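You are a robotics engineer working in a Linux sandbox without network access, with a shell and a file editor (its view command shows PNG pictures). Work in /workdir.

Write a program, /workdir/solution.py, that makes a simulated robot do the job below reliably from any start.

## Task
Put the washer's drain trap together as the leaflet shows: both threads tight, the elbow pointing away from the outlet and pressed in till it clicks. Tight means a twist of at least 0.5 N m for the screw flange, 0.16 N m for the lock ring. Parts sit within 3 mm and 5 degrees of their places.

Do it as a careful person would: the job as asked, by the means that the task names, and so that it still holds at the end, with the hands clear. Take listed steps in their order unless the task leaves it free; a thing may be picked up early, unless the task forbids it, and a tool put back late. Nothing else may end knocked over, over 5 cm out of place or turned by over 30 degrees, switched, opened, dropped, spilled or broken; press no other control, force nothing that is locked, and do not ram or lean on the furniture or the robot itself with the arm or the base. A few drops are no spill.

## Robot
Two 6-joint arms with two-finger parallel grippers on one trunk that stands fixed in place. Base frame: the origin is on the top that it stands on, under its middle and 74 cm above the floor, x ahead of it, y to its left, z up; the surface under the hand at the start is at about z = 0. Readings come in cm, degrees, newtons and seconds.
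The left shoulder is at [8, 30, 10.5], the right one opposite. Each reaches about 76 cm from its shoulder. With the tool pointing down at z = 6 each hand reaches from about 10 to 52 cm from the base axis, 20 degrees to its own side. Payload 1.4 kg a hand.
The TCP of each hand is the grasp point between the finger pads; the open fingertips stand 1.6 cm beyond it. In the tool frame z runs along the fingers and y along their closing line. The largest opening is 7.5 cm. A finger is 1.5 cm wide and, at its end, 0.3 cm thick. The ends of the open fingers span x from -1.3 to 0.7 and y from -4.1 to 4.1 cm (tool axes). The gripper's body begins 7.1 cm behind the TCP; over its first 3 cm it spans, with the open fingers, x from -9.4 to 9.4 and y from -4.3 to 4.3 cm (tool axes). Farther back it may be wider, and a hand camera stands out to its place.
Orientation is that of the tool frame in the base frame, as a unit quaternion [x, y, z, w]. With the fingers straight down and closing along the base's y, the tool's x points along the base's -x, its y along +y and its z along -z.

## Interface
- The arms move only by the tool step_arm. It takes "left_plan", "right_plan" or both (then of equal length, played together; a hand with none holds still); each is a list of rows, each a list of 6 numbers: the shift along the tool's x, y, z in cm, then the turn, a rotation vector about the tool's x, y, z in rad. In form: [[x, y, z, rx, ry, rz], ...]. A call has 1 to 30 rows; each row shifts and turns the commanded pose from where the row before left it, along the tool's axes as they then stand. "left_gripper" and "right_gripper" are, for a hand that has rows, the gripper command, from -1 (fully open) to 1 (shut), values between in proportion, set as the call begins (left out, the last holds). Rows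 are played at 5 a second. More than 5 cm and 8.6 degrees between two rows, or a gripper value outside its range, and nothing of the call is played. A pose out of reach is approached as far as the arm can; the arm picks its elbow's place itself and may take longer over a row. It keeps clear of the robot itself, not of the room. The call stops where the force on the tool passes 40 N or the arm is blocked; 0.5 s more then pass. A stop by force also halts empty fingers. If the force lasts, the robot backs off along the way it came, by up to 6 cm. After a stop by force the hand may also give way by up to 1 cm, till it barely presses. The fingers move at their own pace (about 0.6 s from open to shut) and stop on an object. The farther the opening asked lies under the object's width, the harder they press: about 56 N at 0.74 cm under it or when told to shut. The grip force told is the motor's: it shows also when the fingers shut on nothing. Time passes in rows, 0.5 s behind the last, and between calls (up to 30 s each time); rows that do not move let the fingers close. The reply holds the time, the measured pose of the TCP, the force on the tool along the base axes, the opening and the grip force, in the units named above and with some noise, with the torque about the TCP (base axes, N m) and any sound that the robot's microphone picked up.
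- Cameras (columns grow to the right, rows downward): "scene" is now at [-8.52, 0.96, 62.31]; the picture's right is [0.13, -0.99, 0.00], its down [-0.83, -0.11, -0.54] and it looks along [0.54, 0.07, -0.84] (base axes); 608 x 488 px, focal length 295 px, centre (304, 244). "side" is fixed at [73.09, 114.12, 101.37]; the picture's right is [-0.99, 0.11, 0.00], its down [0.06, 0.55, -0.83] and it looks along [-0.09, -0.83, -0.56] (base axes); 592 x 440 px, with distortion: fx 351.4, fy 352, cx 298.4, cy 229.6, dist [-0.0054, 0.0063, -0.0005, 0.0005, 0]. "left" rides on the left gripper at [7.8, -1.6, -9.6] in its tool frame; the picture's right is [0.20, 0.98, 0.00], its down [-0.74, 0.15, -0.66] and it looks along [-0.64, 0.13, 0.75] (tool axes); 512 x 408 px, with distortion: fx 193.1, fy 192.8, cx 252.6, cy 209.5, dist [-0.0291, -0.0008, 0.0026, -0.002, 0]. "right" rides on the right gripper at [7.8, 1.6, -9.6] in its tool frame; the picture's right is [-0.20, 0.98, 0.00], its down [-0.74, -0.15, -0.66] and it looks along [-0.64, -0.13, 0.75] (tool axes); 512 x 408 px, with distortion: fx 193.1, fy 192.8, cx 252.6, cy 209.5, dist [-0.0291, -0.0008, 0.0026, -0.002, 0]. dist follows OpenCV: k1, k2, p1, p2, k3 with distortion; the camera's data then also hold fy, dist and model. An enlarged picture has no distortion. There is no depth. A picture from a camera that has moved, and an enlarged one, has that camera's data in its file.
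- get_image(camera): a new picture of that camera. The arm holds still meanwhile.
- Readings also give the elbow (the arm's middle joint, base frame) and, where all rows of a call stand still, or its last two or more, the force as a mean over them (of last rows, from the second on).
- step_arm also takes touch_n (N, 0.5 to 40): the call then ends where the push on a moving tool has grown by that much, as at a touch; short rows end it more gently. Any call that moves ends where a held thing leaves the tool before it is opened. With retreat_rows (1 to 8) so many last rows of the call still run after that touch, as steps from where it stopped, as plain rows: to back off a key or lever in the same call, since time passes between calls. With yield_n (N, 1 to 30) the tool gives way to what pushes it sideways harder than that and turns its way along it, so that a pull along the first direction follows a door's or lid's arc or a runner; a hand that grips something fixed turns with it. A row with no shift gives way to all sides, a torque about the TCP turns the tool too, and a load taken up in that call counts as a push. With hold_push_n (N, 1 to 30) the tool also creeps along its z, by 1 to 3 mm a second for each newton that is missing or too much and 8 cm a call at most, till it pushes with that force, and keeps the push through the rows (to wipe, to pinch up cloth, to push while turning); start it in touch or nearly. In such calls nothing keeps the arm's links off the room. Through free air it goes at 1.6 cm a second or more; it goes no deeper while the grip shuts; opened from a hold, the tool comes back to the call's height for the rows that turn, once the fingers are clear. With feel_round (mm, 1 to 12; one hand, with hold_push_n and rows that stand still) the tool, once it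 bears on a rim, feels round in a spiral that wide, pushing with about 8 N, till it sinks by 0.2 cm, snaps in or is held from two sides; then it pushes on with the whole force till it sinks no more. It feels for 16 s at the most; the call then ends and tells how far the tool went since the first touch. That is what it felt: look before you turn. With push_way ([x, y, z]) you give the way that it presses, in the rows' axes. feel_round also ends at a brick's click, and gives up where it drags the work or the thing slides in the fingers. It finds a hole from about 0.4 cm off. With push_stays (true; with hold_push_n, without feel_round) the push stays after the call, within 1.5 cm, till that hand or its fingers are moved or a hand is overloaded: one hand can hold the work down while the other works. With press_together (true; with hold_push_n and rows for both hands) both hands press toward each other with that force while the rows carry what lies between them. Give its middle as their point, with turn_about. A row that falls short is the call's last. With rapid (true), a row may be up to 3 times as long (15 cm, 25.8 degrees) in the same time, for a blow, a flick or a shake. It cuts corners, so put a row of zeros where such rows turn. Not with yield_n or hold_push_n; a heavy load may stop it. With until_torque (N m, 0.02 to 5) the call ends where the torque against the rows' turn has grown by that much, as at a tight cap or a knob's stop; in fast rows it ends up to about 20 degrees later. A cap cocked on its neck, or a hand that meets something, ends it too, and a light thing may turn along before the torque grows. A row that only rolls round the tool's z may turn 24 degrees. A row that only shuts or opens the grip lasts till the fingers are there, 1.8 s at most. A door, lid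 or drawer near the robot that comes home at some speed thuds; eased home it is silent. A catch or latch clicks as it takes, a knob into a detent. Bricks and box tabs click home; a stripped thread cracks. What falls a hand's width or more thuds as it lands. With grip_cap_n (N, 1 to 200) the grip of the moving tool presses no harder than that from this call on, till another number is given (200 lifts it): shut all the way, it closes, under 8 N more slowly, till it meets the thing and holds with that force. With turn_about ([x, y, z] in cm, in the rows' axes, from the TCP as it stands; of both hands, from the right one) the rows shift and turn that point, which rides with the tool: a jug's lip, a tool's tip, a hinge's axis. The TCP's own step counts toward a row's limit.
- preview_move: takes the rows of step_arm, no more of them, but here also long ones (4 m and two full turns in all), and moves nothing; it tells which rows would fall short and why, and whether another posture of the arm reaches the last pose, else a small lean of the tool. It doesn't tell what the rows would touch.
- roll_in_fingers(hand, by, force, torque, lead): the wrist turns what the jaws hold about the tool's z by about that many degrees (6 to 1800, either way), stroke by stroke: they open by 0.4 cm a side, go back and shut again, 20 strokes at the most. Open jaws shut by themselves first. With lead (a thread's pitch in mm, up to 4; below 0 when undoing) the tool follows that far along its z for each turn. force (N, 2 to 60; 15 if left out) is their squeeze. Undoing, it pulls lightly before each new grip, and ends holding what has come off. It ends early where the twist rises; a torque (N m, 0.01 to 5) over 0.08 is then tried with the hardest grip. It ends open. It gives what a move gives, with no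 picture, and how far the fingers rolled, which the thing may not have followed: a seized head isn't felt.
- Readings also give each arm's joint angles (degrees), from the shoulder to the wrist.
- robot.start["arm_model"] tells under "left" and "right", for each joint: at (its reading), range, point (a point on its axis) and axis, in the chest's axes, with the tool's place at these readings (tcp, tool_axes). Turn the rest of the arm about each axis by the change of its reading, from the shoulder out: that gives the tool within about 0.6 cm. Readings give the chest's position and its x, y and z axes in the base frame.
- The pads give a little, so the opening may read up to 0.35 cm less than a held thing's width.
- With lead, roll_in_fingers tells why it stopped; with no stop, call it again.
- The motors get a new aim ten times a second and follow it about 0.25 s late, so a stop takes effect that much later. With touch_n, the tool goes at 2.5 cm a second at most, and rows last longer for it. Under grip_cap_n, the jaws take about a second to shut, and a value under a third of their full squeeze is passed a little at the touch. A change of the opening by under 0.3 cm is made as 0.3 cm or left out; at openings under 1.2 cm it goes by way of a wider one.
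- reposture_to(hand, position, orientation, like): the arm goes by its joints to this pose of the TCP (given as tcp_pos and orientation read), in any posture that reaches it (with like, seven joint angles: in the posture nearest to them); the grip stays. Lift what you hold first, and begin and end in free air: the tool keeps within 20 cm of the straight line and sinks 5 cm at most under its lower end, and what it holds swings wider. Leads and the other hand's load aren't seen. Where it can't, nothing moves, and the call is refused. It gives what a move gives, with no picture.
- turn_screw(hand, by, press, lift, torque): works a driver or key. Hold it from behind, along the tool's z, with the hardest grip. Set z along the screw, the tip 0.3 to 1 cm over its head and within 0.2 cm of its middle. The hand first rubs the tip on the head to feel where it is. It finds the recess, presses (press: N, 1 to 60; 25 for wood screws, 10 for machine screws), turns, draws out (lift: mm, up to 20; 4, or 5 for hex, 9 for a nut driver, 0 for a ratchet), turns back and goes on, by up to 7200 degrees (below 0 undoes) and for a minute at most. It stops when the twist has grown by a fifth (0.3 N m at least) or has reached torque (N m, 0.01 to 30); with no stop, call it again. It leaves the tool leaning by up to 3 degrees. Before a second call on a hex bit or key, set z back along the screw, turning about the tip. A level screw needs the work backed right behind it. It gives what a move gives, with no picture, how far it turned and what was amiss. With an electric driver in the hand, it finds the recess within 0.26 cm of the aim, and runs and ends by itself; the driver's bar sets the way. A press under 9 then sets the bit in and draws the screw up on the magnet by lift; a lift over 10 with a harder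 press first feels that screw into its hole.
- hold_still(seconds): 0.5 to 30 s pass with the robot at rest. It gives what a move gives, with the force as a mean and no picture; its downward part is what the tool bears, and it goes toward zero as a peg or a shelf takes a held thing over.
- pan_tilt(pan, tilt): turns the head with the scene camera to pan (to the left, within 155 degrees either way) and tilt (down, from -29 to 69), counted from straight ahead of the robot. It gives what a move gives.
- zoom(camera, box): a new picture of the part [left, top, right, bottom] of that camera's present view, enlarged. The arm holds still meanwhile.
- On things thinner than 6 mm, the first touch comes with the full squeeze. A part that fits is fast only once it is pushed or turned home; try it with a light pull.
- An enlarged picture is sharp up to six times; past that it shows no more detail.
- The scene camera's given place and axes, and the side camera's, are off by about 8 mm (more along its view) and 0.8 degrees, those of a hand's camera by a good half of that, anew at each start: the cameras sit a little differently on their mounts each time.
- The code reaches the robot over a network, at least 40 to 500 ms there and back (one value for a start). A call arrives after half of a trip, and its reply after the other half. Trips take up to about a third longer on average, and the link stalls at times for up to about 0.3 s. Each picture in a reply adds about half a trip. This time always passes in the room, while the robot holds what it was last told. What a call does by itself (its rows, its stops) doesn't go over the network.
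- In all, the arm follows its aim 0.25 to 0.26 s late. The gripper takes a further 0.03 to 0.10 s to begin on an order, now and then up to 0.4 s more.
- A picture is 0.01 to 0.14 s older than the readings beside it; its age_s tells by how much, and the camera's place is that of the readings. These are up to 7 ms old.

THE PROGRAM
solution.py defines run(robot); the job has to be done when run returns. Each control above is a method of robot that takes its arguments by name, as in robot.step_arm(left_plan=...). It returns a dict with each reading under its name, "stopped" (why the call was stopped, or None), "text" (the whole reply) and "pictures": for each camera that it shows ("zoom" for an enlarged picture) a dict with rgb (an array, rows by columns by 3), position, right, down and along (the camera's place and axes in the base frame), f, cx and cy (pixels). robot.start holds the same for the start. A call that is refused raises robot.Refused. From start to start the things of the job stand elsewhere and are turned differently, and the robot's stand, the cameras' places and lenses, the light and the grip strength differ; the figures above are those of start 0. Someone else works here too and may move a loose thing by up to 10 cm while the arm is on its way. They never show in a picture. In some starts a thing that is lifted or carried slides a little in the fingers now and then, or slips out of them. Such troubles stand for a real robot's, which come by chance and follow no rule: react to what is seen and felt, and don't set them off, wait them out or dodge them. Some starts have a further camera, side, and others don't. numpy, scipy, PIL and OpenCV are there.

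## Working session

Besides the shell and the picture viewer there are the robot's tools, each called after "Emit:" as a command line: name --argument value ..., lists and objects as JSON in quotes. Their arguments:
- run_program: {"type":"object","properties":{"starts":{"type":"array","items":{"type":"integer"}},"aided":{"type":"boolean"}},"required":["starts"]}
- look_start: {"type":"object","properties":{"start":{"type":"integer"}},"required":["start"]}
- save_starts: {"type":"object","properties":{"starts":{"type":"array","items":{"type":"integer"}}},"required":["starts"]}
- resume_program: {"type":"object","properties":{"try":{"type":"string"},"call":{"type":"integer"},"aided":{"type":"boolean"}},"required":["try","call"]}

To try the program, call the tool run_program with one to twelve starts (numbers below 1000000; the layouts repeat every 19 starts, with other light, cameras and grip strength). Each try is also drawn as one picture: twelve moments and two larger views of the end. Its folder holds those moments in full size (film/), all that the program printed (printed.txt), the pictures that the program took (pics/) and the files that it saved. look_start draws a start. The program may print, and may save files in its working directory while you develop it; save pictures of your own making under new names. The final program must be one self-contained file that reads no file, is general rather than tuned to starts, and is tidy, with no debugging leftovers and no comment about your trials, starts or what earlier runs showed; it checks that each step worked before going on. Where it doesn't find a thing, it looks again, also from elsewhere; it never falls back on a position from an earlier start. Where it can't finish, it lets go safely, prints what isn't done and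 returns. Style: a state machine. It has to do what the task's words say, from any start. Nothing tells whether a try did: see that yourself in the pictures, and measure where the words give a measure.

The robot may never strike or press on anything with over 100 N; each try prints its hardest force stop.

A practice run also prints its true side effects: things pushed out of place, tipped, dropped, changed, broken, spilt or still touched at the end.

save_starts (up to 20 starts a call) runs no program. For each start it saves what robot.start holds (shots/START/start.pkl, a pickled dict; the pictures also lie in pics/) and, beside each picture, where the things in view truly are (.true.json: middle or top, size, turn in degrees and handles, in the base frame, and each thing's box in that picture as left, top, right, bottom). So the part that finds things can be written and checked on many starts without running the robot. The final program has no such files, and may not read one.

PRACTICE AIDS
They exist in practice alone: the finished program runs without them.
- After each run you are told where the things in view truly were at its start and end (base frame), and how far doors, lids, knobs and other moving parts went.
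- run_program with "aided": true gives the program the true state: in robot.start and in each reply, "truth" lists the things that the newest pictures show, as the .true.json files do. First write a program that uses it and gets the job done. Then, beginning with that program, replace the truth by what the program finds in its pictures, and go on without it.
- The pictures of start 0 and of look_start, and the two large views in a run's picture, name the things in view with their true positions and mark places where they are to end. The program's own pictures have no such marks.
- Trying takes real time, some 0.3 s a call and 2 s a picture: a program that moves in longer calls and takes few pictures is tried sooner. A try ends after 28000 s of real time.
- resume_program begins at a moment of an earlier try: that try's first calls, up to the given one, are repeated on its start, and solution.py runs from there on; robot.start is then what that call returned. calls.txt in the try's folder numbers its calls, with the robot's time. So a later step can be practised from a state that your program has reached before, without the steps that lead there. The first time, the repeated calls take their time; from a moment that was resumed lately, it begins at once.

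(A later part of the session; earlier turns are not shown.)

```bash
cd /workdir && cat lib/h_job.py
```

```text
from g_hands import *


# --------------------------------------------------------------------------------------------------------------- job

PATIENCE = 16       # setbacks borne with one part,
ENDURANCE = 200     # and steps of any kind
LEAD = .2           # of both threads
WRIGGLE = np.array([1, 2, 1, 0, -1, -2, -1, 0, 0]) * 2.5 * DEG


def proud(part, T, height):
    """How far the higher side of a part stands above a height, or its axis off the trap's."""
    return max(T[2, 3] - height + norm(part.skin[:, :2]).min() * tilt_of(T), norm(T[:2, 3]) - .1, 4 * tilt_of(T))


class Job(Hands):
    """The state machine. Each state is a method that returns the next one, or None at the end."""

    def __init__(self, robot):
        super().__init__(robot)
        self.grasp, self.yaw, self.ready, self.faults = None, 0., False, []
        self.last = np.zeros(3)     # where the part in work was last known to be
        self.mishaps = Trouble, robot.Refused, ValueError
        self.begin_part()

    def begin_part(self):
        self.steps = self.setbacks = self.fumbles = self.catches = self.strokes = 0
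        self.turned, self.axis, self.tried = 0., np.zeros(3), []
        self.placed = False         # it rests on the trap
        self.fast = False           # its thread is tight, or it has clicked

    @property
    def part(self):
        return PARTS[len(self.built)]

    @property
    def missing(self):
        return [part for part in PARTS if part not in self.poses]

    def step(self, state):
        self.steps += 1
        try:
            return self.give_up if self.steps == ENDURANCE else state()
        except Dropped as trouble:
            self.last, self.arm.load = self.arm.tool[:3, 3], None
            return self.after(trouble, self.recover)
        except self.mishaps as trouble:
            return self.after(trouble, self.recover if self.ready else self.get_bearings)

    def after(self, setback, state):
        """The state to go on with after a setback."""
        print('Setback: %s.' % setback)
        self.setbacks += 1 if self.ready else 4
        return state if self.setbacks <= PATIENCE else self.give_up

    # -- getting to know the place

    def start(self):
        for arm in self.arms:
            arm.glide(pose(turn(1, -15 * DEG) @ arm.tool[:3, :3], arm.tool[:3, 3] + [-3, 0, 7]), 2.)
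        for arm in self.arms:
            self.find_mount(arm)
        return self.get_bearings

    def get_bearings(self):
        self.sightings = []
        for arm in self.arms:
            arm.stand, arm.errors = np.eye(4), np.zeros(len(ERRORS))
        for arm in self.arms:
            if not self.station_known:
                self.make_room(arm)
                self.find_station(arm)
        if not self.station_known:
            raise Trouble('the pot was not found')
        for arm in self.arms:
            self.make_room(arm)
            self.learn(arm)
        self.ready, self.setbacks = True, 0
        return self.take_stock

    def take_stock(self):
        for arm in self.arms[::-1]:
            if self.leaflet[0] is not LEAFLET:
                self.make_room(arm)
                self.find_leaflet(arm)
        self.survey(self.missing)
        return self.pick

    def find_again(self):
        """Looks for the part round where it last was, then everywhere."""
        arm, part, place = self.arm, self.part, self.last * [1, 1, 0]
        self.poses.pop(part, None)
        self.rise(arm)
        self.keep_above = TALLEST
        self.placed = norm(place) < 7 and self.search_trap(arm, part)
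        if not self.placed and self.aim(arm, place, 30, 70 * DEG, radius=8, of=[STATION] + PARTS):
            self.search(part, [self.snap(arm, place, 20)])
        if self.missing:
            self.survey(self.missing)
        self.keep_above = 0.
        if part not in self.poses:
            self.placed = self.search_trap(arm, part)
        if part not in self.poses:
            self.setbacks += 4
            raise Missing('the %s was not found' % part.name)
        return self.check if self.placed else self.pick

    # -- bringing a part to its place

    def pick(self):
        part = self.part
        if part not in self.poses:
            return self.find_again
        self.last = apply(self.poses[part], part.centre)
        self.grasp = self.approach(part, self.grasps(part, self.poses[part]))
        self.tried.append(replace(self.grasp, tool=self.poses[part] @ self.grasp.tool))
        self.seize(self.grasp, part, self.placed)
        self.placed, self.fumbles = False, 0
        self.lift(self.arm)
        self.feel(self.arm)
        return self.carry

    def tool_for(self, height, twist=0.):
        """The tool's pose for the part at a height on the trap's axis."""
        return shift(z=height) @ spin(self.yaw + twist) @ inv(self.arm.hold)

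    def carry(self):
        arm, part = self.arm, self.part
        self.yaw = self.yaw_for(self.grasp, part, arm.hold)
        if self.yaw is None:
            return self.after('the %s sits badly in the fingers' % part.name, self.set_down)
        self.travel(arm, arm.joints_for(self.tool_for(part.entry + 2)))
        self.feel(arm)
        self.watch(arm, part.entry)
        self.gauge()
        arm.bias = np.zeros(6)
        return self.align

    def gauge(self):
        """Measures the part in the hand against the trap."""
        arm, part = self.arm, self.part
        T = self.measure(part, [arm.tool @ arm.hold], spread(.2, 2 * DEG))
        if T is None or arm.width < EMPTY:
            raise Missing('the %s is not seen in the fingers' % part.name)
        arm.hold = inv(arm.tool) @ T
        return T

    def align(self):
        """Has the part hover right over its place."""
        arm, part, dips = self.arm, self.part, 0
        height, within = part.entry + .45, .25 if part is CUP else .09
        for attempt in range(6):
            for _ in range(4):
                arm.dip(self.tool_for(height), max(.8 - .1 * dips, .4))
                dips += 1
                if norm((arm.tool @ arm.hold)[:2, 3]) < within + .02 * attempt:
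                    break
            T = self.gauge()
            if norm(T[:2, 3]) < within + .02 * (1 + attempt) and tilt_of(T) < (1.5 + .3 * attempt) * DEG:
                return self.insert
        raise Trouble('the %s could not be lined up' % part.name)

    def insert(self):
        """Lowers the part by stages and sees that it follows. Where it stalls, it is centred anew and wriggled."""
        arm, part, lowest, stalls = self.arm, self.part, self.part.release - .15, 0
        z, height = (arm.tool @ arm.hold)[2, 3], max(part.entry - .65, lowest)
        pressing = dict(touching=True, bias=arm.bias)
        arm.sink(z - height)
        while True:
            T = self.gauge()
            stalled = T[2, 3] > height + .1 + .12 * (z - height)
            z = T[2, 3]
            if tilt_of(T) < 5 * DEG and z < part.release + (.5 if stalls and not part.twist else .25):
                return self.let_go
            if tilt_of(T) > 5 * DEG or stalled and stalls == 3:
                break
            height = max(z - (3.5 if z < part.entry - .75 and not stalled else .55), lowest - .2 * stalled)
            if stalled:
                stalls += 1
                arm.settle(self.tool_for(z + .03), arm.hold[:3, 3], .05, .15, 4)
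                arm.trace(self.tool_for(np.interp(range(9), [0, 2], [z, height]), WRIGGLE), **pressing)
            else:
                arm.glide(self.tool_for(height), .3, arm.hold[:3, 3], **pressing)
        self.lift(arm, 0.)
        self.catches += 1
        return self.after('the %s caught on its way in' % part.name, self.align if self.catches % 5 else self.set_down)

    def let_go(self):
        self.placed, self.turned = True, 0.
        self.release(self.arm, self.arm.tool @ self.arm.hold)
        return self.withdraw

    def withdraw(self):
        self.last = apply(self.poses[self.part], self.part.centre)
        self.back_off(self.arm, 5.)
        return self.check

    def check(self):
        """Sees how the part sits on the trap, and what is left to do with it."""
        part = self.part
        home = shift(z=part.seat) @ pose(levelled(self.poses[part]))
        if not self.faces(self.other(self.arm), part.entry * Z):
            self.watch(self.arm, part.entry)
        T = self.measure(part, [self.poses[part], home], spread(.2, np.array([2, 2, 4]) * DEG), 1., 2)
        if T is None:
            self.placed = False
            raise Missing('the %s is not seen on the trap' % part.name)
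        self.poses[part] = T
        if part is ELBOW and not self.fast and proud(part, T, part.release) < .45:
            return self.point
        if part is ELBOW and self.fast and abs(off_course(T)) > 5 * DEG:
            self.faults.append('the elbow does not point away from the outlet')
        if part.twist and not self.fast and (self.turned > np.pi or proud(part, T, part.release) < .3):
            return self.reach_round
        if part is GASKET and .2 + .03 * self.strokes < proud(part, T, part.seat) < 1.2 and self.strokes < 4:
            return self.nudge_gasket
        if proud(part, T, part.seat) < (.33 if part is GASKET else .45):
            return self.next_part
        if self.fast:
            self.faults.append('the %s is fast but seems not to be home' % part.name)
            return self.next_part
        self.strokes = 0
        return self.after('the %s is not in its place' % part.name, self.pick)

    def next_part(self):
        part = self.part
        if part is not ELBOW:
            self.poses[part] = shift(z=part.seat)
        self.built.append(part)
        self.begin_part()
        return self.finish if part is PARTS[-1] else self.pick

    def nudge_gasket(self):
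        """Pushes a gasket that hangs on the pot's lip from its low side, with the shut fingertips."""
        T, options = self.poses[GASKET], []
        low = unit((T[:3, 2] * 10 + T[:3, 3]) * [1, 1, 0])
        for arm, grip in product(self.arms, GASKET.grips):
            tools = shift(z=GASKET.seat - .5) @ grip.tools
            off = np.abs(wrap(heading_of(apply(tools, grip.centre)) - heading_of(low)))
            tools = pose(p=1.5 * low) @ tools
            costs = grip.costs + cramp(arm, tools) + cramp(arm, shift(z=3.) @ tools) + off / (8 * DEG)
            options += [(costs[k], arm, tools[k], grip) for k in np.argsort(costs)[:20] if costs[k] < np.inf]
        for _, arm, tool, grip in sorted(options, key=itemgetter(0)):
            if self.clearance(arm, arm.joints_for(tool[None]), 0., [GASKET], with_other=False) > .2:
                break
        else:
            raise Trouble('no way to push the gasket')
        self.arm, self.strokes = arm, self.strokes + 1
        self.make_room(arm)
        arm.shut(10)
        self.travel(arm, arm.joints_for(shift(z=3.) @ tool))
        tool = self.drift(arm, GASKET) @ tool
        arm.glide(shift(z=.4) @ tool, .5)
        arm.settle(tool, grip.centre, .2, .2)
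        arm.glide(pose(p=-1.15 * low) @ tool, .3, touching=True)
        arm.glide(tool, .5)
        arm.glide(shift(z=3.) @ tool, opening=WIDEST)
        return self.check

    # -- threads

    @property
    def level(self):
        return max(self.part.release - LEAD * self.turned / (2 * np.pi), self.part.seat)

    def reach_round(self):
        """Puts the open fingers round the threaded part."""
        arm, part, grip = self.arm, self.part, self.part.grips[0]
        self.poses[part] = shift(z=self.level)
        self.make_room(arm)
        pitch, headings = self.sweep(arm, part, self.level)
        self.grasp = Grasp(arm, grip, grip.tool(np.median(headings), pitch))
        self.approach(part, [self.grasp])
        arm.open(WIDEST)
        self.axis = apply(self.drift(arm, part), self.level * Z) - self.level * Z
        arm.glide(pose(p=self.axis) @ self.grasp.over(self.poses[part], .2), .7)
        return self.screw

    def screw(self):
        """Turns the part by one stroke."""
        arm, part, grip = self.arm, self.part, self.part.grips[0]
        if self.turned > 2 * np.pi * (2 + (part.release - part.seat) / LEAD):
            self.turned = 0.
            raise Trouble('the thread of the %s does not take' % part.name)
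        pitch, headings = self.sweep(arm, part, self.level)
        centre = pose(p=self.axis + self.level * Z)
        now = headings.mean() + wrap(heading_of(arm.tool[:3, 1]) - np.pi / 2 - headings.mean())
        arm.trace(shift(z=.1) @ centre @ grip.tool(np.linspace(now, headings[0], 14)[1:], pitch))
        arm.settle(centre @ grip.tool(headings[0], pitch), grip.centre, .2, .25, 4)
        arm.shut(part.force)
        if not grip.fits(arm.width):
            raise Trouble('the fingers did not take the %s' % part.name)
        first = arm.tool
        stopped = self.swivel(headings[1:] - headings[0], self.axis, until_torque=part.twist)
        self.turned -= wrap(twist_to(first, arm.tool, self.axis)[5] + np.pi / 2) - np.pi / 2
        if stopped:
            return self.tighten
        arm.relax()
        arm.open(WIDEST)
        return self.screw

    def swivel(self, angles, axis, **options):
        """Turns the hand about an upright axis."""
        poses = pose(p=axis) @ spin(angles) @ pose(p=-axis) @ self.arm.tool
        return self.arm.trace(poses, touching=True, **options)

    def tighten(self):
        """Leans into the turn and feels whether the thread holds its twist."""
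        arm, part = self.arm, self.part
        for _ in range(10):
            arm.lean(spin(-1 * DEG))
            self.fast = arm.reply[arm.side + '_torque'][2] > part.twist + .15
            if self.fast:
                break
        arm.relax()
        arm.open(WIDEST)
        self.poses[part] = shift(z=self.level)
        return self.withdraw if self.fast else self.screw

    # -- the elbow

    def point(self):
        """Turns the elbow in the bush as far toward its heading as one grasp allows."""
        self.strokes += 1
        if self.strokes > 10:
            return self.give_up
        self.grasp, angles = self.stroke(self.poses[ELBOW])
        self.approach(ELBOW, [self.grasp])
        self.seize(self.grasp, ELBOW, True)
        arm = self.arm
        self.swivel(angles[1:], (arm.tool @ arm.hold)[:3, 3])
        if abs(off_course(arm.tool @ arm.hold)) < 12 * DEG and self.grasp.can_press(arm.q):
            return self.press
        return self.leave_elbow

    def leave_elbow(self):
        heading = heading_of((self.arm.tool @ self.arm.hold)[:3, 0])
        self.release(self.arm, shift(z=ELBOW.seat + .2 * (not self.fast)) @ spin(heading))
        return self.withdraw

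    def press(self):
        """Sets the elbow's heading by sight, then presses harder and harder until it clicks."""
        arm = self.arm
        self.watch(arm, ELBOW.seat + 4, 45 * DEG)
        for _ in range(6):
            T = self.gauge()
            if abs(off_course(T)) < 1 * DEG:
                break
            self.swivel(off_course(T) * np.array([.5, 1]), T[:3, 3])
        on_axis, arm.clicked, force = apply(arm.hold, 4 * Z), False, 0.
        with suppress(Trouble):
            while not arm.clicked and force < PRESS:
                force += 4
                arm.bear(on_axis, force)
            for share in (.6, .3, 0.):
                arm.bear(on_axis, share * force)
        self.fast = arm.clicked
        return self.leave_elbow

    # -- trouble and the end

    def recover(self):
        """Sees what the hand holds, gets it free and takes the work up again."""
        arm = self.arm
        arm.resync()
        arm.relax()
        if arm.load:
            self.last = apply(arm.tool @ arm.hold, arm.load.centre)
            if self.placed:
                self.release(arm, arm.tool @ arm.hold)
            elif arm.width < EMPTY:
                arm.load = None
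            else:
                self.fumbles += 1
                with suppress(Missing, OutOfReach):
                    self.lift(arm, 1.)
                    self.feel(arm, widely=True)
                return self.carry if self.fumbles < 3 else self.set_down
        if arm.opening < arm.width + .3:
            arm.open(arm.width + 1)
        with suppress(Trouble):
            self.back_off(arm)
        return self.check if self.placed and self.part in self.poses else self.find_again

    def set_down(self):
        """Puts the part on a free spot, to take it anew."""
        arm = self.arm
        T = self.berth(arm)
        self.make_room(arm)
        self.travel(arm, arm.joints_for(shift(z=3.) @ T @ inv(arm.hold)))
        arm.glide(T @ inv(arm.hold), .4, touching=True)
        self.last = apply(T, arm.load.centre)
        self.release(arm, T)
        self.back_off(arm)
        return self.find_again

    def give_up(self):
        self.faults.append('not built in: ' + ', '.join(part.name for part in PARTS[len(self.built):]))
        with suppress(*self.mishaps):
            if self.arm.load and not self.placed:
                self.set_down()
        with suppress(*self.mishaps):
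            if self.arm.opening < self.arm.width + .3:
                self.arm.relax()
                self.arm.open(self.arm.width + 1)
                self.arm.load = None
                self.back_off(self.arm)
        return self.finish

    def finish(self):
        for arm in (self.other(self.arm), self.arm):
            with suppress(*self.mishaps):
                self.park(arm)
        print('Not done: %s.' % '; '.join(self.faults) if self.faults else 'The drain trap is put together.')
        return None


def run(robot):
    job = Job(robot)
    state = job.start
    while state:
        state = job.step(state)
```

```bash
cd /workdir && cat lib/f_scene.py
```

```text
from e_arm import *


# ------------------------------------------------------------------------------------------------------------- scene

POLE = Shape(post(1, 0, 4., 75), post(0, 0, 7.5, 6))
PEDESTAL = Shape(post(0, 0, 5.5, 14), block((-5, 5), (-11, 11), (0, 1)))
POT_ALONE = Shape(*POT, tint='grey')
POT_TOP = np.array([0, 0, 10.])
TALLEST = 11.       # no loose thing on the table is higher
BOARD_CHROMA = np.array([.33, -.38])
# Spots on an arm's side of the table, with the elevation to look from, round by round.
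LOOKOUTS = [[(-18, 10, 70), (-2, 21, 70), (-15, 25, 65)], [(-22, 0, 55), (0, 12, 45), (-6, 30, 50)],
            [(-26, 14, 60), (8, 0, 75), (-12, 36, 60), (6, 30, 70)]]
LOOSE_SLACK, ANCHORED_SLACK = spread(.15, .4 * DEG), spread(.025, .15 * DEG)


def ground(points):
    """Height of the table, the board, the pot's stand or the gasket's rails under points."""
    x, y = points[..., 0], points[..., 1]
    on_board = (x > BOARD_X[0]) & (x < BOARD_X[1]) & (np.abs(y) < BOARD_Y[1])
    on_stand = (np.abs(x) < 7.4) & (np.abs(y) < 8.4)
    on_rail = (np.abs(x - RAILS[0]) < 6.5) & (np.abs(np.abs(y - RAILS[1]) - 3.55) < .8)
    return np.select([on_stand, on_rail, on_board], [2.9, RAILS[2], BOARD_TOP])


def rested(shape, R, place):
    """The pose of a shape that is turned by R and set down with its middle over a place."""
    T = pose(R, np.r_[place[:2], 0] - R @ shape.centre)
    skin = apply(T, shape.skin)
    return shift(z=(ground(skin) - skin[:, 2]).max()) @ T


def grounded(view, shape, T):
    """A pose moved along the line of sight until the shape rests on the ground."""
    eye, middle = view.camera[:3, 3], apply(T, shape.centre)
    for _ in range(2):
        height = apply(rested(shape, T[:3, :3], middle), shape.centre)[2]
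        middle = eye + (middle - eye) * (height - eye[2]) / (middle[2] - eye[2])
    return rested(shape, T[:3, :3], middle)


def patches(views, shape, turns, places, count):
    """The places at which the views agree best on a patch of the shape's colour, size and outline."""
    skin = shape.skin[np.linspace(0, len(shape.skin) - 1, 37).astype(int)] - shape.centre
    skin *= np.maximum(1 - .3 * (not shape.plain) / norm(skin), 0)[:, None]
    bodies = [places[:, None] + skin @ R.T for R in turns]
    bodies = [body + Z * (ground(body) - body[..., 2]).max(1)[:, None, None] for body in bodies]
    shown, scores = np.array([view.shows(places + Z * 2) for view in views]), np.zeros((len(turns), len(places)))
    for view, inside in zip(views, shown):
        like = cv2.GaussianBlur(view.likeness(shape.tint), (0, 0), 1.5)
        round_it = turn(2, midpoints(14) * 2 * np.pi)[:, :, 0] @ view.camera[:3, :3].T * (shape.radius + .6)
        for score, body in zip(scores, bodies if inside.any() else []):
            inner, outer = [sample(like, view.project(points)).mean(1)
                            for points in (body[inside], body[inside].mean(1)[:, None] + round_it)]
            score[inside] += inner - .7 * outer
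    colour, best = scores.max(0) / (shown.sum(0) + .3), []
    while len(best) < 12 and colour.max() > .03:
        k = colour.argmax()
        poses = [rested(shape, turns[j], places[k]) for j in np.argsort(-scores[:, k])[:2]]
        showing = list(compress(views, shown[:, k]))
        edges = max(sum(max(slide(view, shape, T, 1.5, .25)[0], 0) for view in showing) for T in poses)
        best.append((edges / (len(showing) + .3) + .7 * colour[k], k))
        colour = np.where(norm(places - places[k]) < min(shape.radius + 1, 4), 0, colour)
    return [places[k] for _, k in sorted(best, reverse=True)[:count]]


def pose_at(view, part, place):
    """The best match of a part near a place, whichever way it lies."""
    fits, doubt = [], spread([.7, .7, .4], 7 * DEG)
    for rest in part.rests:
        slid = [slide(view, part, rested(part, R, place), 3., .2) for R in part.turns(rest, np.pi / 8, part.leans)]
        guesses = [grounded(view, part, T) for _, T in sorted(slid, key=lambda each: -each[0])[:8]]
        fits.append(locate([view], part, guesses, doubt, 1., .1, 3))
    found = best_of(fits)
    if part is ELBOW and norm(found.pose[:3, 3] - PEG) < 2.2 and tilt_of(found.pose) < 30 * DEG:
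        return locate([view], part, [pose(levelled(found.pose), PEG)], spread(.3, 1.5 * DEG), 1., .1)
    end_for_end = found.pose @ pose(turn(0, np.pi), 2 * part.centre)
    return found if part is GASKET else best_of([found, fit([view], part, end_for_end, doubt)])


def grid(xs, ys, step):
    return np.stack(np.meshgrid(np.arange(*xs, step), np.arange(*ys, step), [0.]), -1).reshape(-1, 3)


class Scene:
    """Both arms, and what is known of the things round them."""

    def __init__(self, robot):
        self.robot, self.random = robot, np.random.default_rng(0)
        self.arms = [Arm(robot, 'left'), Arm(robot, 'right')]
        self.poses, self.built = {}, []     # of the parts that no hand holds, by shape; the parts that are in place
        self.keep_above = TALLEST           # dropped once the parts are found
        self.sightings = []                 # of the station
        self.leaflet = FAR_SIDE, shift(x=BOARD_X[1] + 2)    # all of that side is taken until it is measured

    @property
    def station_known(self):
        return bool(self.sightings)

    def other(self, arm):
        return self.arms[arm is self.arms[0]]

    # -- keeping clear

    def things(self, but=()):
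        fixed = [(PEDESTAL, pose(arm.stand[:3, :3], arm.base * [1, 1, 0])) for arm in self.arms]
        fixed += [(POLE, self.arms[0].stand)] + [(STATION, np.eye(4)), self.leaflet] * self.station_known
        return fixed + [(shape, T) for shape, T in self.poses.items() if shape not in but]

    def gaps(self, points, but=()):
        """Distances from points to the table and the things on it."""
        flat = points.reshape(-1, 3)
        gap = flat[:, 2] - self.keep_above
        for shape, T in self.things(but):
            near = norm(flat - apply(T, shape.centre)) < shape.radius + np.minimum(gap, 8)
            gap[near] = np.minimum(gap[near], shape.gap(apply(inv(T), flat[near])))
        return gap.reshape(points.shape[:-1])

    def gap_to_other(self, arm, centres, radii):
        """The least gap between each set of an arm's balls and the other arm."""
        others, other_radii = self.other(arm).balls(self.other(arm).q)
        own, big = (radii > 1) | (radii < .16), other_radii > .35
        return (norm(centres[..., own, None, :] - others[big]) - other_radii[big] - radii[own, None]).min((-2, -1))

    def clearance(self, arm, q, width=None, but=(), with_load=True, with_other=True):
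        """The least gap that the arm leaves to anything, for each row of joint angles."""
        centres, radii = arm.balls(q, width)
        gap = (self.gaps(centres[:, :-5], but) - radii[:-5]).min(1)
        hand = norm(centres[:, :-12, None] - centres[:, None, -5:]) - radii[:-12, None] - radii[-5:]
        gap = np.minimum(gap, hand.min((1, 2)))
        if with_other:
            gap = np.minimum(gap, self.gap_to_other(arm, centres, radii) - 2)
        if arm.load and with_load:
            gap = np.minimum(gap, self.gaps(apply(arm.tool_at(q) @ arm.hold, arm.load.skin[::3]), but).min(1))
        return gap

    def route(self, arm, goal, room=2.):
        """Joint waypoints to a goal that keep clear of everything, or None."""
        ends = np.array([arm.q, goal])
        tight = self.clearance(arm, ends) - .25
        places = arm.tool_at(ends)[:, :3, 3]
        for attempt in range(250):
            size = min(attempt / 60, 1.5)
            shares = [[], [.5], [.1, .9], [.15], [.85]][attempt and 1 + attempt % 4]
            vias = [arm.q + t * (goal - arm.q) + size * (self.random.normal(0, .2, 6) - [0, .35, .15, 0, 0, 0])
                    for t in shares]
            way = np.array([arm.q, *vias, goal])
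            if len(vias) and arm.chain.margin(way[1:-1]).min() < 3 * DEG:
                continue
            path = np.concatenate([np.linspace(a, b, int(norm((b - a) * [1, 1, 1, .5, .4, .3]) / .05) + 2)
                                   for a, b in zip(way, way[1:])])
            away = norm(arm.tool_at(path)[:, None, :3, 3] - places)
            if arm.chain.margin(path).min() < min(arm.chain.margin(ends).min() - 1 * DEG, 0):
                continue
            if (self.clearance(arm, path) > np.minimum(room, (tight + .25 * away).min(1))).all():
                return way[1:]
        return None

    def travel(self, arm, goal):
        way = self.route(arm, goal)
        if way is None:
            self.make_room(arm)
            way = self.route(arm, goal)
        if way is None:
            raise Trouble('no free way for the %s arm' % arm.side)
        self.take(arm, way)

    def take(self, arm, way):
        for q in way:
            arm.resync()
            arm.swing(q, 2. if arm.load else 3.2)

    def park(self, arm):
        """Draws an arm back to its own side. False if there is no free way."""
        goal = np.array([20 * np.sign(arm.chain.base[1]), -35, 82, 88, 0, 0]) * DEG
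        way = self.route(arm, goal) if np.abs(goal - arm.q).max() > 3 * DEG else []
        self.take(arm, [] if way is None else way)
        return way is not None

    def make_room(self, arm):
        """Has the other arm draw back; this one first gives way to it if need be."""
        if not self.park(self.other(arm)) and self.park(arm):
            self.park(self.other(arm))

    # -- looking

    def blockers(self, arm=None):
        hands = [(hand_shape(each.width), each.tool) for each in self.arms]
        loads = [(each.load, each.tool @ each.hold) for each in self.arms if each.load]
        return hands + loads + self.things()

    def snap(self, arm, point, radius):
        """An enlarged picture of a ball, from where the arm stands."""
        local, lens = apply(inv(arm.tool @ arm.mount), point), arm.lens
        if local[2] < 2:
            raise Trouble('the %s camera looks elsewhere' % arm.side)
        size = np.array(lens['rgb'].shape[1::-1]) - 1.
        stretch = norm(local) / local[2]
        half = np.minimum(max(lens['f'] * radius / local[2] * stretch ** .5, 36) * np.array([1.25, 1]), size / 2)
        middle = np.clip(local[:2] / local[2] * lens['f'] + [lens['cx'], lens['cy']], half, size - half)
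        picture = self.robot.zoom(camera=arm.side, box=np.r_[middle - half, middle + half].round(1).tolist())
        picture = picture['pictures']['zoom']
        arm.note(camera_pose(picture) @ inv(arm.given_mount))
        return View(picture, arm.tool @ arm.mount, LOOSE_SLACK, self.blockers(), arm.cast)

    def aim(self, arm, point, distance, elevation, azimuth=None, roll=None, radius=3., of=(), room=3.):
        """Moves an arm to where its camera sees a ball from about that distance and direction. False if it can't."""
        count, normal = 4000, self.random.normal
        R = (turn(2, heading_of(point - arm.base) + normal(0, .5, count)) @ turn(1, normal(2.8, .55, count))
             @ turn(0, normal(0, .4, count)) @ turn(2, normal(0, .9, count)) @ arm.mount[:3, :3])
        top = -.12 - radius / distance
        sight = unit(np.c_[normal(0, .15, count), top - np.abs(normal(0, .15, count)), np.ones(count)])
        away, reach = -(R @ sight[..., None])[..., 0], distance * self.random.uniform(.85, 1.5, count)
        eyes = point + reach[:, None] * away
        q = arm.joints_for(pose(R, eyes) @ inv(arm.mount))
        cost = np.abs(np.arcsin(away[:, 2]) - elevation) / (8 * DEG) + np.abs(reach / distance - 1) * 8
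        cost += .5 * norm(q - arm.q) + 3 * norm(sight[:, :2]) + (0 if roll is None else 4 * np.abs(q[:, 5] - roll))
        if azimuth is not None:
            cost += np.abs(wrap(heading_of(away) - azimuth)) * np.cos(elevation) / (12 * DEG)
        order = np.argsort(cost)
        order = order[arm.chain.margin(q[order]) > 5 * DEG]
        others = [(shape, inv(T)) for shape, T in self.things() if shape not in of]
        others.append((hand_shape(self.other(arm).width), inv(self.other(arm).tool)))
        probes, tries = point + .4 * radius * np.r_[np.eye(3), -np.eye(3)[:2]], 0
        for batch in np.array_split(order, len(order) // 40 + 1) if len(order) else []:
            for k in batch[self.clearance(arm, q[batch]) > room]:
                if all(shape.hits(apply(back, eyes[k]), apply(back, probes)).min() > .93 for shape, back in others):
                    way, tries = self.route(arm, q[k]), tries + 1
                    if way is not None or tries == 4:
                        self.take(arm, [] if way is None else way)
                        return way is not None
        return False

    # -- calibration

    def find_mount(self, arm):
        """Finds how the camera sits on the hand from pictures of the fingers."""
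        views, hands = [], []
        for opening in (2., WIDEST):
            arm.open(opening)
            view = self.snap(arm, apply(arm.tool, -1.2 * Z), 5.2)
            view.camera, view.slack, view.blockers = arm.given_mount, spread(.01, .05 * DEG), []
            views.append(view)
            hands.append(hand_shape(arm.width))
        eye, sight = arm.given_mount[:3, 3], unit(arm.given_mount[:3, 3])
        starts = []
        for depth in np.arange(-1.2, 1.3, .3):
            slid = [slide(view, hand, pose(p=depth * sight), 1.3, .06) for view, hand in zip(views, hands)]
            starts.append((sum(score for score, _ in slid), [T for _, T in slid]))
        starts.sort(key=lambda each: -each[0])
        fits = [fit(views, hands, np.eye(4), spread(.5, .8 * DEG), each, .1, np.zeros(3)) for _, each in starts[:3]]
        found = max(fits, key=lambda each: each.score)
        if found.score > .45:
            arm.mount = inv(found.pose) @ arm.given_mount

    def see_station(self, arm, view, guesses, rough):
        """Finds the station in a view and keeps what that tells of the arm. False if it isn't found."""
        view.blockers = view.blockers[:2]
        doubt, reach = (spread(1.2, 4 * DEG), 6) if rough else (spread(.5, 1.2 * DEG), 3)
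        found = locate([view], STATION, guesses, doubt, reach, .3, 6 if rough else 2, POT_TOP)
        if found.score < .55 or found.share < .25:
            return False
        view.camera = inv(found.pose) @ view.camera
        lever = np.eye(6)
        lever[:3, 3:] = np.cross(POT_TOP - apply(view.camera @ inv(arm.mount), arm.chain.wrist), np.eye(3))
        back = np.kron(np.eye(2), found.pose[:3, :3].T)
        doubt = back @ inv(found.information) @ back.T + lever @ spread(.08, .3 * DEG) @ lever.T
        self.sightings.append((arm, arm.q, arm.trail, view.camera, inv(np.linalg.cholesky(doubt))))
        board = grid((-14, 11), (-28, 29), 1.) + Z * BOARD_TOP
        board = board[(np.abs(board[:, :2]) > [9, 10]).any(1) & view.shows(board)]
        if len(board) > 150:
            arm.cast = np.median(sample(view.chroma(), view.project(board)[None])[0], 0) - BOARD_CHROMA
        self.calibrate()
        return True

    def calibrate(self):
        """Fits the robot's stand and both arms' errors to all sightings of the station."""
        def misses(x):
            terms = [x[3:]]
            for each, errors in zip(self.arms, x[3:].reshape(2, -1)):
                each.stand, each.errors = inv(pose(turn(2, x[2]), (x[0], x[1], 0))), errors * ERRORS
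                own = [sighting[1:] for sighting in self.sightings if sighting[0] is each]
                if own:
                    q, trail, cameras, whiten = map(np.array, zip(*own))
                    miss = (whiten @ twist_to(each.tool_at(q, trail) @ each.mount, cameras, POT_TOP)[..., None])[..., 0]
                    terms.append((miss / (1 + (miss ** 2).sum(1, keepdims=True) / 25) ** .25).ravel())
            return np.concatenate(terms)

        arm, q, _, camera, _ = self.sightings[0]
        station = arm.chain.tool(q) @ arm.mount @ inv(camera)
        first = np.r_[station[:2, 3], heading_of(station[:3, 0]), np.zeros(2 * len(ERRORS))]
        misses(least_squares(misses, first, method='lm', max_nfev=400).x)

    def find_station(self, arm):
        """Looks for the pot in front of the robot, from several places if need be."""
        for y, elevation in ((0, 55), (10, 40), (-10, 40), (0, 70)):
            if self.aim(arm, np.array([35., y, 5]), 38, elevation * DEG, radius=12, room=5):
                view = self.snap(arm, np.array([35., y, 5]), 24)
                turns = turn(2, np.arange(4) * np.pi / 2)
                for place in patches([view], POT_ALONE, turns, grid((15, 55), (-30, 30), 1.5), 4):
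                    guesses = [pose(turn(2, a), place + z * unit(view.camera[:3, 3] - place))
                               for a in np.arange(48) * np.pi / 24 for z in (-2.5, 0, 2.5)]
                    if self.see_station(arm, self.snap(arm, place + POT_TOP / 2, 15), guesses, True):
                        return

    def learn(self, arm):
        """Sights the station from varied postures until the arm's errors are known."""
        side, seen = np.sign(arm.chain.base[1]), 0
        plan = [(30, 50, 0), (24, 30, 50), (24, 65, -50), (32, 25, -35), (22, 45, 20), (30, 65, 70), (24, 25, -70),
                (26, 40, 0), (28, 55, 35), (28, 35, -20)]
        for distance, elevation, roll in plan:
            if seen < 7 and self.aim(arm, POT_TOP / 2, distance, elevation * DEG, roll=side * roll * DEG, radius=9,
                                     of=[STATION], room=4 if seen < 2 else 2):
                view = self.snap(arm, POT_TOP / 2, 15)
                seen += self.see_station(arm, view, [np.eye(4)], seen < 3)
        if seen < 4:
            raise Trouble('the %s camera does not make out the pot' % arm.side)

    # -- finding things

    def find_leaflet(self, arm):
        """Measures where the leaflet stands behind the board."""
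        middle = np.array([BOARD_X[1] + 9, 0, 9])
        if self.aim(arm, middle, 42, 35 * DEG, np.pi, radius=10, of=[FAR_SIDE, STATION]):
            view = self.snap(arm, middle, 40)
            view.blockers.remove(self.leaflet)
            guesses = [pose(turn(2, a * DEG), foot) for a in range(-9, 10, 3)
                       for foot in grid((BOARD_X[1] + 2, BOARD_X[1] + 10), (-10, 11), 1.5)]
            found = locate([view], LEAFLET, guesses, spread([.6, .6, .1], np.array([.3, 1, 2]) * DEG), 1., .4, 2)
            if found.score > .35 and found.share > .6:
                self.leaflet = LEAFLET, shift(x=-.8) @ found.pose

    def survey(self, wanted):
        """Finds parts on the table, looking from more places while one is missing."""
        self.keep_above = TALLEST
        for spots in LOOKOUTS:
            views = []
            for arm in self.arms:
                self.make_room(arm)
                for x, y, elevation in spots:
                    spot = np.array([x, y * np.sign(arm.chain.base[1]), 0.])
                    if self.aim(arm, spot, 33, elevation * DEG, radius=8, of=[STATION] + PARTS):
                        views.append(self.snap(arm, spot, 25))
            for part in sorted(wanted, key=lambda part: (part is CUP, part is ELBOW, part is FLANGE)):
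                if views and part not in self.poses:
                    self.search(part, views)
            if all(part in self.poses for part in wanted):
                break
        self.keep_above = 0.

    def search(self, part, views):
        """Looks closely at the places where wide views suggest a part, until it is found."""
        places = grid((-36, BOARD_X[1] + 12), (-46, 46), 1.1)
        ahead = apply(inv(self.arms[0].stand), places)[:, 0] > -2
        places = places[ahead & (self.gaps_to_things(places + Z * np.maximum(ground(places) + 1.5, 3.5)[:, None]) > 1)]
        turns = [R for rest in part.rests for R in part.turns(rest, np.pi / 3, part.leans[::3])]
        for place in patches(views, part, turns, places, 3):
            T = self.inspect(part, place)
            if T is not None:
                self.poses[part] = T
                return

    def inspect(self, part, place):
        """The pose of a part near a place if close looks from two sides agree on it, else None."""
        views, guesses, azimuth, middle = [], [], None, place + Z * (ground(place) + 2)
        for arm in np.repeat(sorted(self.arms, key=lambda each: abs(norm(place - each.base) - 28)), 2):
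            if len(views) < 2 and self.aim(arm, middle, 24, 56 * DEG, azimuth, radius=part.radius, of=[part]):
                views.append(self.snap(arm, middle, part.radius + 3.5))
                found = pose_at(views[-1], part, middle * [1, 1, 0])
                if found.score < .17 and not guesses:
                    return None
                guesses.append(found.pose)
                middle = apply(found.pose, part.centre)
                azimuth = heading_of(views[0].camera[:3, 3] - middle)
                azimuth += np.copysign(75 * DEG, wrap(heading_of(arm.base - middle) - azimuth))
        if not views:
            return None
        found, (leaflet, T) = locate(views, part, guesses, spread(.4, 6 * DEG), 1.2, .1, 3), self.leaflet
        printed = leaflet.gap(apply(inv(T) @ found.pose, part.skin)).min() < -1.6
        good = found.score > part.match * (.8 if len(views) > 1 else 1) and found.share > .5 and part.suits(found)
        return found.pose if good and not printed else None

    def gaps_to_things(self, points):
        gaps = [shape.gap(apply(inv(T), points.reshape(-1, 3))) for shape, T in self.things()]
        return np.min(gaps, 0).reshape(points.shape[:-1])
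```

```bash
cd /workdir && cat tmp/gr.py tmp/sim.py tmp/ed.py; cat sh.sh ins.sh; cat harness.py; cat fulldrop.py
```

```text
import sys,glob,time; sys.path[:0]=['/workdir/lib','/workdir']
import pickle,rec
from h_job import *
from itertools import islice
np.set_printoptions(suppress=True,linewidth=200,precision=1)
class Rb:
    start=pickle.load(open('/workdir/shots/1/start.pkl','rb')); Refused=KeyError
def load(ck):
    K=rec.load(ck,Rb)[1]; J=Job(Rb)
    for a,b in zip(K.arms,J.arms): a.__dict__={**b.__dict__,**a.__dict__}; a.chain=b.chain
    J.__dict__.update({k:v for k,v in K.__dict__.items() if v is not None}); return J
def body(J,arm,q,w):
    c,r=arm.balls(q,w); g=[(sh.gap(apply(inv(T),c[:-12]),50)-r[:-12]).min() for sh,T in J.things()[:3]]
    for a in J.arms:
        oc,orr=a.balls(q if a is arm else np.array([20 * np.sign(a.chain.base[1]), -35, 82, 88, 0, 0]) * DEG)
        g.append((norm(c[:-12,None]-oc[-5:])-r[:-12,None]-orr[-5:]).min())
    return np.array(g)
def show(J,part,n=4):
    T=J.poses[part]; t=time.process_time()
    print(part.name,'at',apply(inv(J.arms[0].stand),apply(T,part.centre)),'tilt %.0f'%(tilt_of(T)/DEG))
    for g in islice(J.grasps(part,T),n):
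        tool=T@g.tool; q=g.arm.joints_for(tool)
        print('   ',g.arm.side,'grip',part.grips.index(g.grip),'lean %.0f'%(180-tilt_of(tool)/DEG),'room %.2f'%J.room_for(g,part,T),'direct' if J.yaw_for(g,part,inv(g.tool)) is not None else 'DETOUR',q/DEG,'m%.0f'%(g.arm.chain.margin(q)/DEG),body(J,g.arm,q,g.opening),'cpu%.1f'%(time.process_time()-t))
if __name__=='__main__':
  for s,name in ((22,'basket'),(28,'basket'),(31,'lockring'),(32,'elbow'),(34,'lockring'),(27,'flange'),(33,'basket')):
    J=load(sorted(glob.glob('runs/037_start%d/ck_*_%s_pick.pkl'%(s,name)))[0]); print('==',s); show(J,J.part)
from gr import *
Refused=KeyError
import sys
def chain(J,part,T,log):
    for n in range(7):
        J.poses[part]=T; J.tried=[]
        g=None
        for c in J.grasps(part,T):
            arm=c.arm
            ov=arm.joints_for(c.over(T,np.array([9.,7,5.5,4])))
            if ((arm.chain.margin(ov)>DEG)&(J.clearance(arm,ov,c.opening,with_other=False)>.6)).any(): g=c; break
        if g is None: log.append('NOGRASP'); return -1
        hold=inv(g.tool); k=part.grips.index(g.grip)
        pitch=np.arctan2(-g.tool[2,0],-g.tool[2,2])/DEG
        log.append('%s%d p%.0f r%.1f'%(arm.side[0],k,pitch,J.room_for(g,part,T)))
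        if J.yaw_for(g,part,hold) is not None: return n
        q0,w0=arm.q,arm.reply[arm.side+'_gripper_width']
        del J.poses[part]; arm.load,arm.hold=part,hold; arm.q=arm.joints_for(shift(z=3.5)@T@g.tool); arm.reply=dict(arm.reply); arm.reply[arm.side+'_gripper_width']=g.grip.width
        try: T=J.berth(arm)
        except Trouble as e: log.append('NOBERTH'); T=None
        arm.load=None; arm.q=q0; arm.reply[arm.side+'_gripper_width']=w0
        if T is None: return -1
        log.append('>t%.0f'%(tilt_of(T)/DEG))
        if part is not ELBOW:
            rest=part.rests[np.abs(part.rests-tilt_of(T)).argmin()]
            if abs(rest-tilt_of(T))>.01: T=rested(part,turn(2,heading_of(T[:3,2])+np.pi/2)@turn(0,rest),apply(T,part.centre))
    return -1
if __name__=='__main__':
  rng=np.random.default_rng(int(sys.argv[3]) if len(sys.argv)>3 else 0)
  part=[p for p in PARTS if p.name.replace(' ','')==sys.argv[1]][0]; rests=[float(x) for x in sys.argv[2].split(',')]
  for rest in rests:
    res=[]; t0=time.process_time()
    for s in (22,23,24,27,29,30,31,32,34,35,36):
        J=load(sorted(glob.glob('../runs/040_start%d/ck_*_%s_pick.pkl'%(s,sys.argv[1])))[0])
        c=apply(J.poses.pop(part),part.centre)
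        for _ in range(200):
            T=rested(part,turn(2,rng.uniform(0,7))@turn(0,rest*DEG),c+rng.normal(0,3.5,3))
            sk=apply(T,part.skin)
            if sk[:,0].max()<12.5 and J.gaps_to_things(sk+Z*.15).min()>0 and np.ptp(ground(sk))==0: break
        log=[]; n=chain(J,part,T,log); res.append(n)
        if n<0 or n>3 or '-v' in sys.argv: print('  ',s,apply(T,part.centre),'h%.0f'%(heading_of(T[:3,2])/DEG),' '.join(log))
    print(part.name,rest,res,'cpu%.0f'%(time.process_time()-t0),flush=True)
def sub(f,a,b,n=1):
    f='/workdir/lib/'+{'a':'a_geom','b':'b_solids','c':'c_vision','d':'d_things','e':'e_arm','f':'f_scene','g':'g_hands','h':'h_job'}[f]+'.py'
    t=open(f).read(); assert t.count(a)>=1,(f,a); assert n!=1 or t.count(a)==1,(f,a,t.count(a)); open(f,'w').write(t.replace(a,b))
def cut(f,a,b,new):
    f='/workdir/lib/'+{'a':'a_geom','b':'b_solids','c':'c_vision','d':'d_things','e':'e_arm','f':'f_scene','g':'g_hands','h':'h_job'}[f]+'.py'
    t=open(f).read(); assert t.count(a)==1,(a,t.count(a)); i=t.index(a); j=t.index(b,i+1); open(f,'w').write(t[:i]+new+t[j:])
#!/bin/bash
# sh.sh RUN FROM TO [width]
awk -v f=$2 -v t=$3 '{n=$0; if (n !~ /#/) n=last; else {sub(/^[^#]*#/,"",n); n+=0}; last=n; if (n>=f && n<=t) print}' runs/$1/out.txt | grep -v 'fit station' | sed -E 's/\{.grip_cap_n.: ([0-9]+)\}/cap\1/; s/  +/ /g; s/\[ /[/g; s/ from\([^)]*\)//' | cut -c1-${4:-170}
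#!/bin/bash
# ins.sh RUN FROM TO : compact view of an insertion
./sh.sh $1 $2 $3 250 | grep -E "fit|==|PRINT| n[2-9]| n[1-9][0-9]" | sed -E 's/ k[0-9.]+ e-?[0-9]+ sh[0-9.]+//; s/ c\[[^]]*\]//; s/ w[0-9.]+ g[0-9]+//; s/ M\[[^]]*\]//; s/ cpu.*//; s/ y-?[0-9.]+$//' | cut -c1-110
"dev harness: logs, checkpoints"
import os; os.environ['OMP_NUM_THREADS']='1'
import sys,pickle,time,json,traceback,re; sys.path[:0]=['/workdir/lib','/workdir']
import h_job,g_hands,f_scene,e_arm,c_vision
from h_job import *
import rec,dev
np.set_printoptions(suppress=True,linewidth=200,precision=2)
OUT=[None]; CTX={}
def say(*a): print(*a,file=OUT[0] or sys.stdout,flush=True)
def ps(T): return '(%.2f %.2f %.2f t%.1f@%.0f y%.0f)'%(*T[:3,3],tilt_of(T)/DEG,heading_of(T[:3,2])/DEG,heading_of(levelled(T)[:,0])/DEG)
def calls(): 
    r=CTX.get('robot'); return CTX.get('base',0)+r.i if r else 0
def truth(part):
    r=CTX.get('robot'); t=getattr(r,'__dict__',{}).get('truth',{})
    if rec.TRUE[part.name] not in t or 'trap board' not in t: return ''
    B=np.array(t['trap board']['centre'])*[1,1,0]+[2,0,0]; x=t[rec.TRUE[part.name]]
    return 'TRUE %s t%s y%s'%(np.array(x['centre'])-B,x['tilt'],x['yaw'])
_send=Arm.send
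def send(self,commands,opening=None,**o):
    r=_send(self,commands,opening,**o); R=self.reply; s=self.side
    CTX.setdefault('data',[]).append((s,self.q.copy(),self.pull.copy(),np.r_[R[s+'_wrist_force'],R[s+'_torque']],len(commands),self.chain))
    extra=[l for l in R['text'].split('\n') if not re.match(r'(t:|left_|right_|chest|head|left joints|right joints|truth|stops so far)',l)]
    if CTX.get('verbose',1): say('  #%d %s n%d %s%s tool%s w%.2f g%.0f F%s M%s %s'%(calls(),s[0],len(commands),'' if opening is None else 'open%.1f '%opening,o or '',ps(self.tool),self.width,R[s+'_grasp_force'],np.array(R[s+'_wrist_force']),np.array(R[s+'_torque']),' | '.join(extra)[:400]))
    return r
Arm.send=send
_locate=c_vision.locate
def locate(views,shape,guesses,*a,**k):
    t=time.process_time(); f=_locate(views,shape,guesses,*a,**k); nm=getattr(shape,'name','station')
    say('  #%d fit %s v%d s%.2f k%.2f e%.0f sh%.2f %s c%s from%s %s'%(calls(),nm,len(views),f.score,f.colour,f.evidence,f.share,ps(f.pose),apply(f.pose,shape.centre) if nm!='station' else '',ps(guesses[0]),truth(shape) if nm!='station' else ''))
    if CTX.get('draw',1) and (nm!='station' or CTX.get('draw')==2):
        os.makedirs('dbg',exist_ok=True); CTX['n']=CTX.get('n',0)+1
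        for j,v in enumerate(views): cv2.imwrite('dbg/%04d_%03d_%s_%d.jpg'%(calls(),CTX['n'],nm.replace(' ',''),j),dev.draw(v,[(shape,f.pose)]))
    return f
for m in (f_scene,g_hands,h_job): m.locate=locate
def _print(*a):
    say('PRINT',*a); __builtins__['print'](*a) if isinstance(__builtins__,dict) else __builtins__.print(*a)
    if sys.exc_info()[0]: say('   at',' < '.join('%s:%d'%(f.name,f.lineno) for f in traceback.extract_tb(sys.exc_info()[2])[:0:-1]))
h_job.print=_print
def begin(robot,ck=None):
    OUT[0]=open('out.txt','w'); robot=rec.Rec(robot); CTX.update(robot=robot,base=0)
    if ck is None: J=Job(robot); return J,J.start
    keep=robot.start; robot.start=pickle.load(open('/workdir/shots/0/start.pkl','rb')); J=Job(robot); robot.start=keep
    x=rec.load(ck,robot); CTX['base'],K=x[:2]
    for a,b in zip(K.arms,J.arms): a.__dict__={**b.__dict__,**a.__dict__}
    if 'ready' not in K.__dict__: J.ready=True
    J.__dict__.update({k:v for k,v in K.__dict__.items() if v is not None})
    if len(x)==2: return J,J.pick
    robot.truth.update(x[3])
    if J.grasp is not None: J.grasp.grip=min((g for p in PARTS for g in p.grips),key=lambda g:abs(g.width-J.grasp.grip.width)+norm(g.centre-J.grasp.grip.centre)+abs(g.aside-J.grasp.grip.aside))
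    return J,getattr(J,x[2])
def mark(J,state):
    r=CTX['robot']; name=J.part.name.replace(' ','') if len(J.built)<8 else 'end'
    say('== #%d %s %s cpu%.0f wall%.0f t%.0f'%(calls(),name,state.__name__,time.process_time(),time.time()-T0,max(a.reply['t'] for a in J.arms)))
    rec.dump((calls(),J,state.__name__,r.truth),'ck_%04d_%s_%s.pkl'%(calls(),name,state.__name__),r)
T0=time.time()
def drive(J,state,until=lambda J,s:False):
    try:
        while state:
            mark(J,state)
            if until(J,state) or time.time()-T0>5400: break
            state=J.step(state)
    except Exception: say(traceback.format_exc()); print('CRASH')
    return state
def report(J):
    r=CTX['robot']; t=r.truth
    if 'trap board' not in t: return
    B=np.array(t['trap board']['centre'])*[1,1,0]+[2,0,0]
    say('REPORT','; '.join(p.name+(' --' if p not in J.poses else ' %.2f t%d/%d'%(norm(apply(J.poses[p],p.centre)+B-t[rec.TRUE[p.name]]['centre']),tilt_of(J.poses[p])/DEG,t[rec.TRUE[p.name]]['tilt'])) for p in PARTS),'cpu%.0f'%time.process_time())
def end(): CTX['robot'].save(); pickle.dump(CTX.get('data'),open('data.pkl','wb'))
_wf=Arm.would_follow
def wf(self,way):
    r=_wf(self,way); say('  #%d preview %s q%s %s'%(calls(),self.side,(way[-1]/DEG).round(),r)); return r
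Arm.would_follow=wf
def number():
    return int(re.search(r'start(\d+)',os.getcwd())[1])
import sys; sys.path.insert(0,'/workdir')
from harness import *
import harness
def run(robot):
    J,s=begin(robot); rng=np.random.default_rng(number()); seen=set(); plain=Job.carry
    def carry(J):
        arm,part=J.arm,J.part
        if part.name in seen: return plain(J)
        yaw=J.yaw_for(J.grasp,part,arm.hold)
        if yaw is None: return plain(J)
        seen.add(part.name)
        if rng.random()>.5: return plain(J)
        J.yaw=yaw; way=J.route(arm,arm.joints_for(J.tool_for(part.entry+2)))
        if way is None: return plain(J)
        w=min(arm.width+1.3,7.5); f=rng.uniform(0,.95)
        path=np.concatenate([np.linspace(a,b,int(norm(arm.tool_at(a)[:3,3]-arm.tool_at(b)[:3,3])/1.5+np.abs(a-b).max()/.12)+2)[1:] for a,b in zip([arm.q,*way],way)])
        n=int(f*len(path))
        if n: arm.follow(path[:n])
        say('DROP',part.name,'f%.2f'%f,(arm.tool@arm.hold)[:3,3])
        arm.follow(path[n:n+3],opening=w)
        raise Dropped('test drop')
    Job.carry=carry
    drive(J,s)
    report(J)
    end()
```

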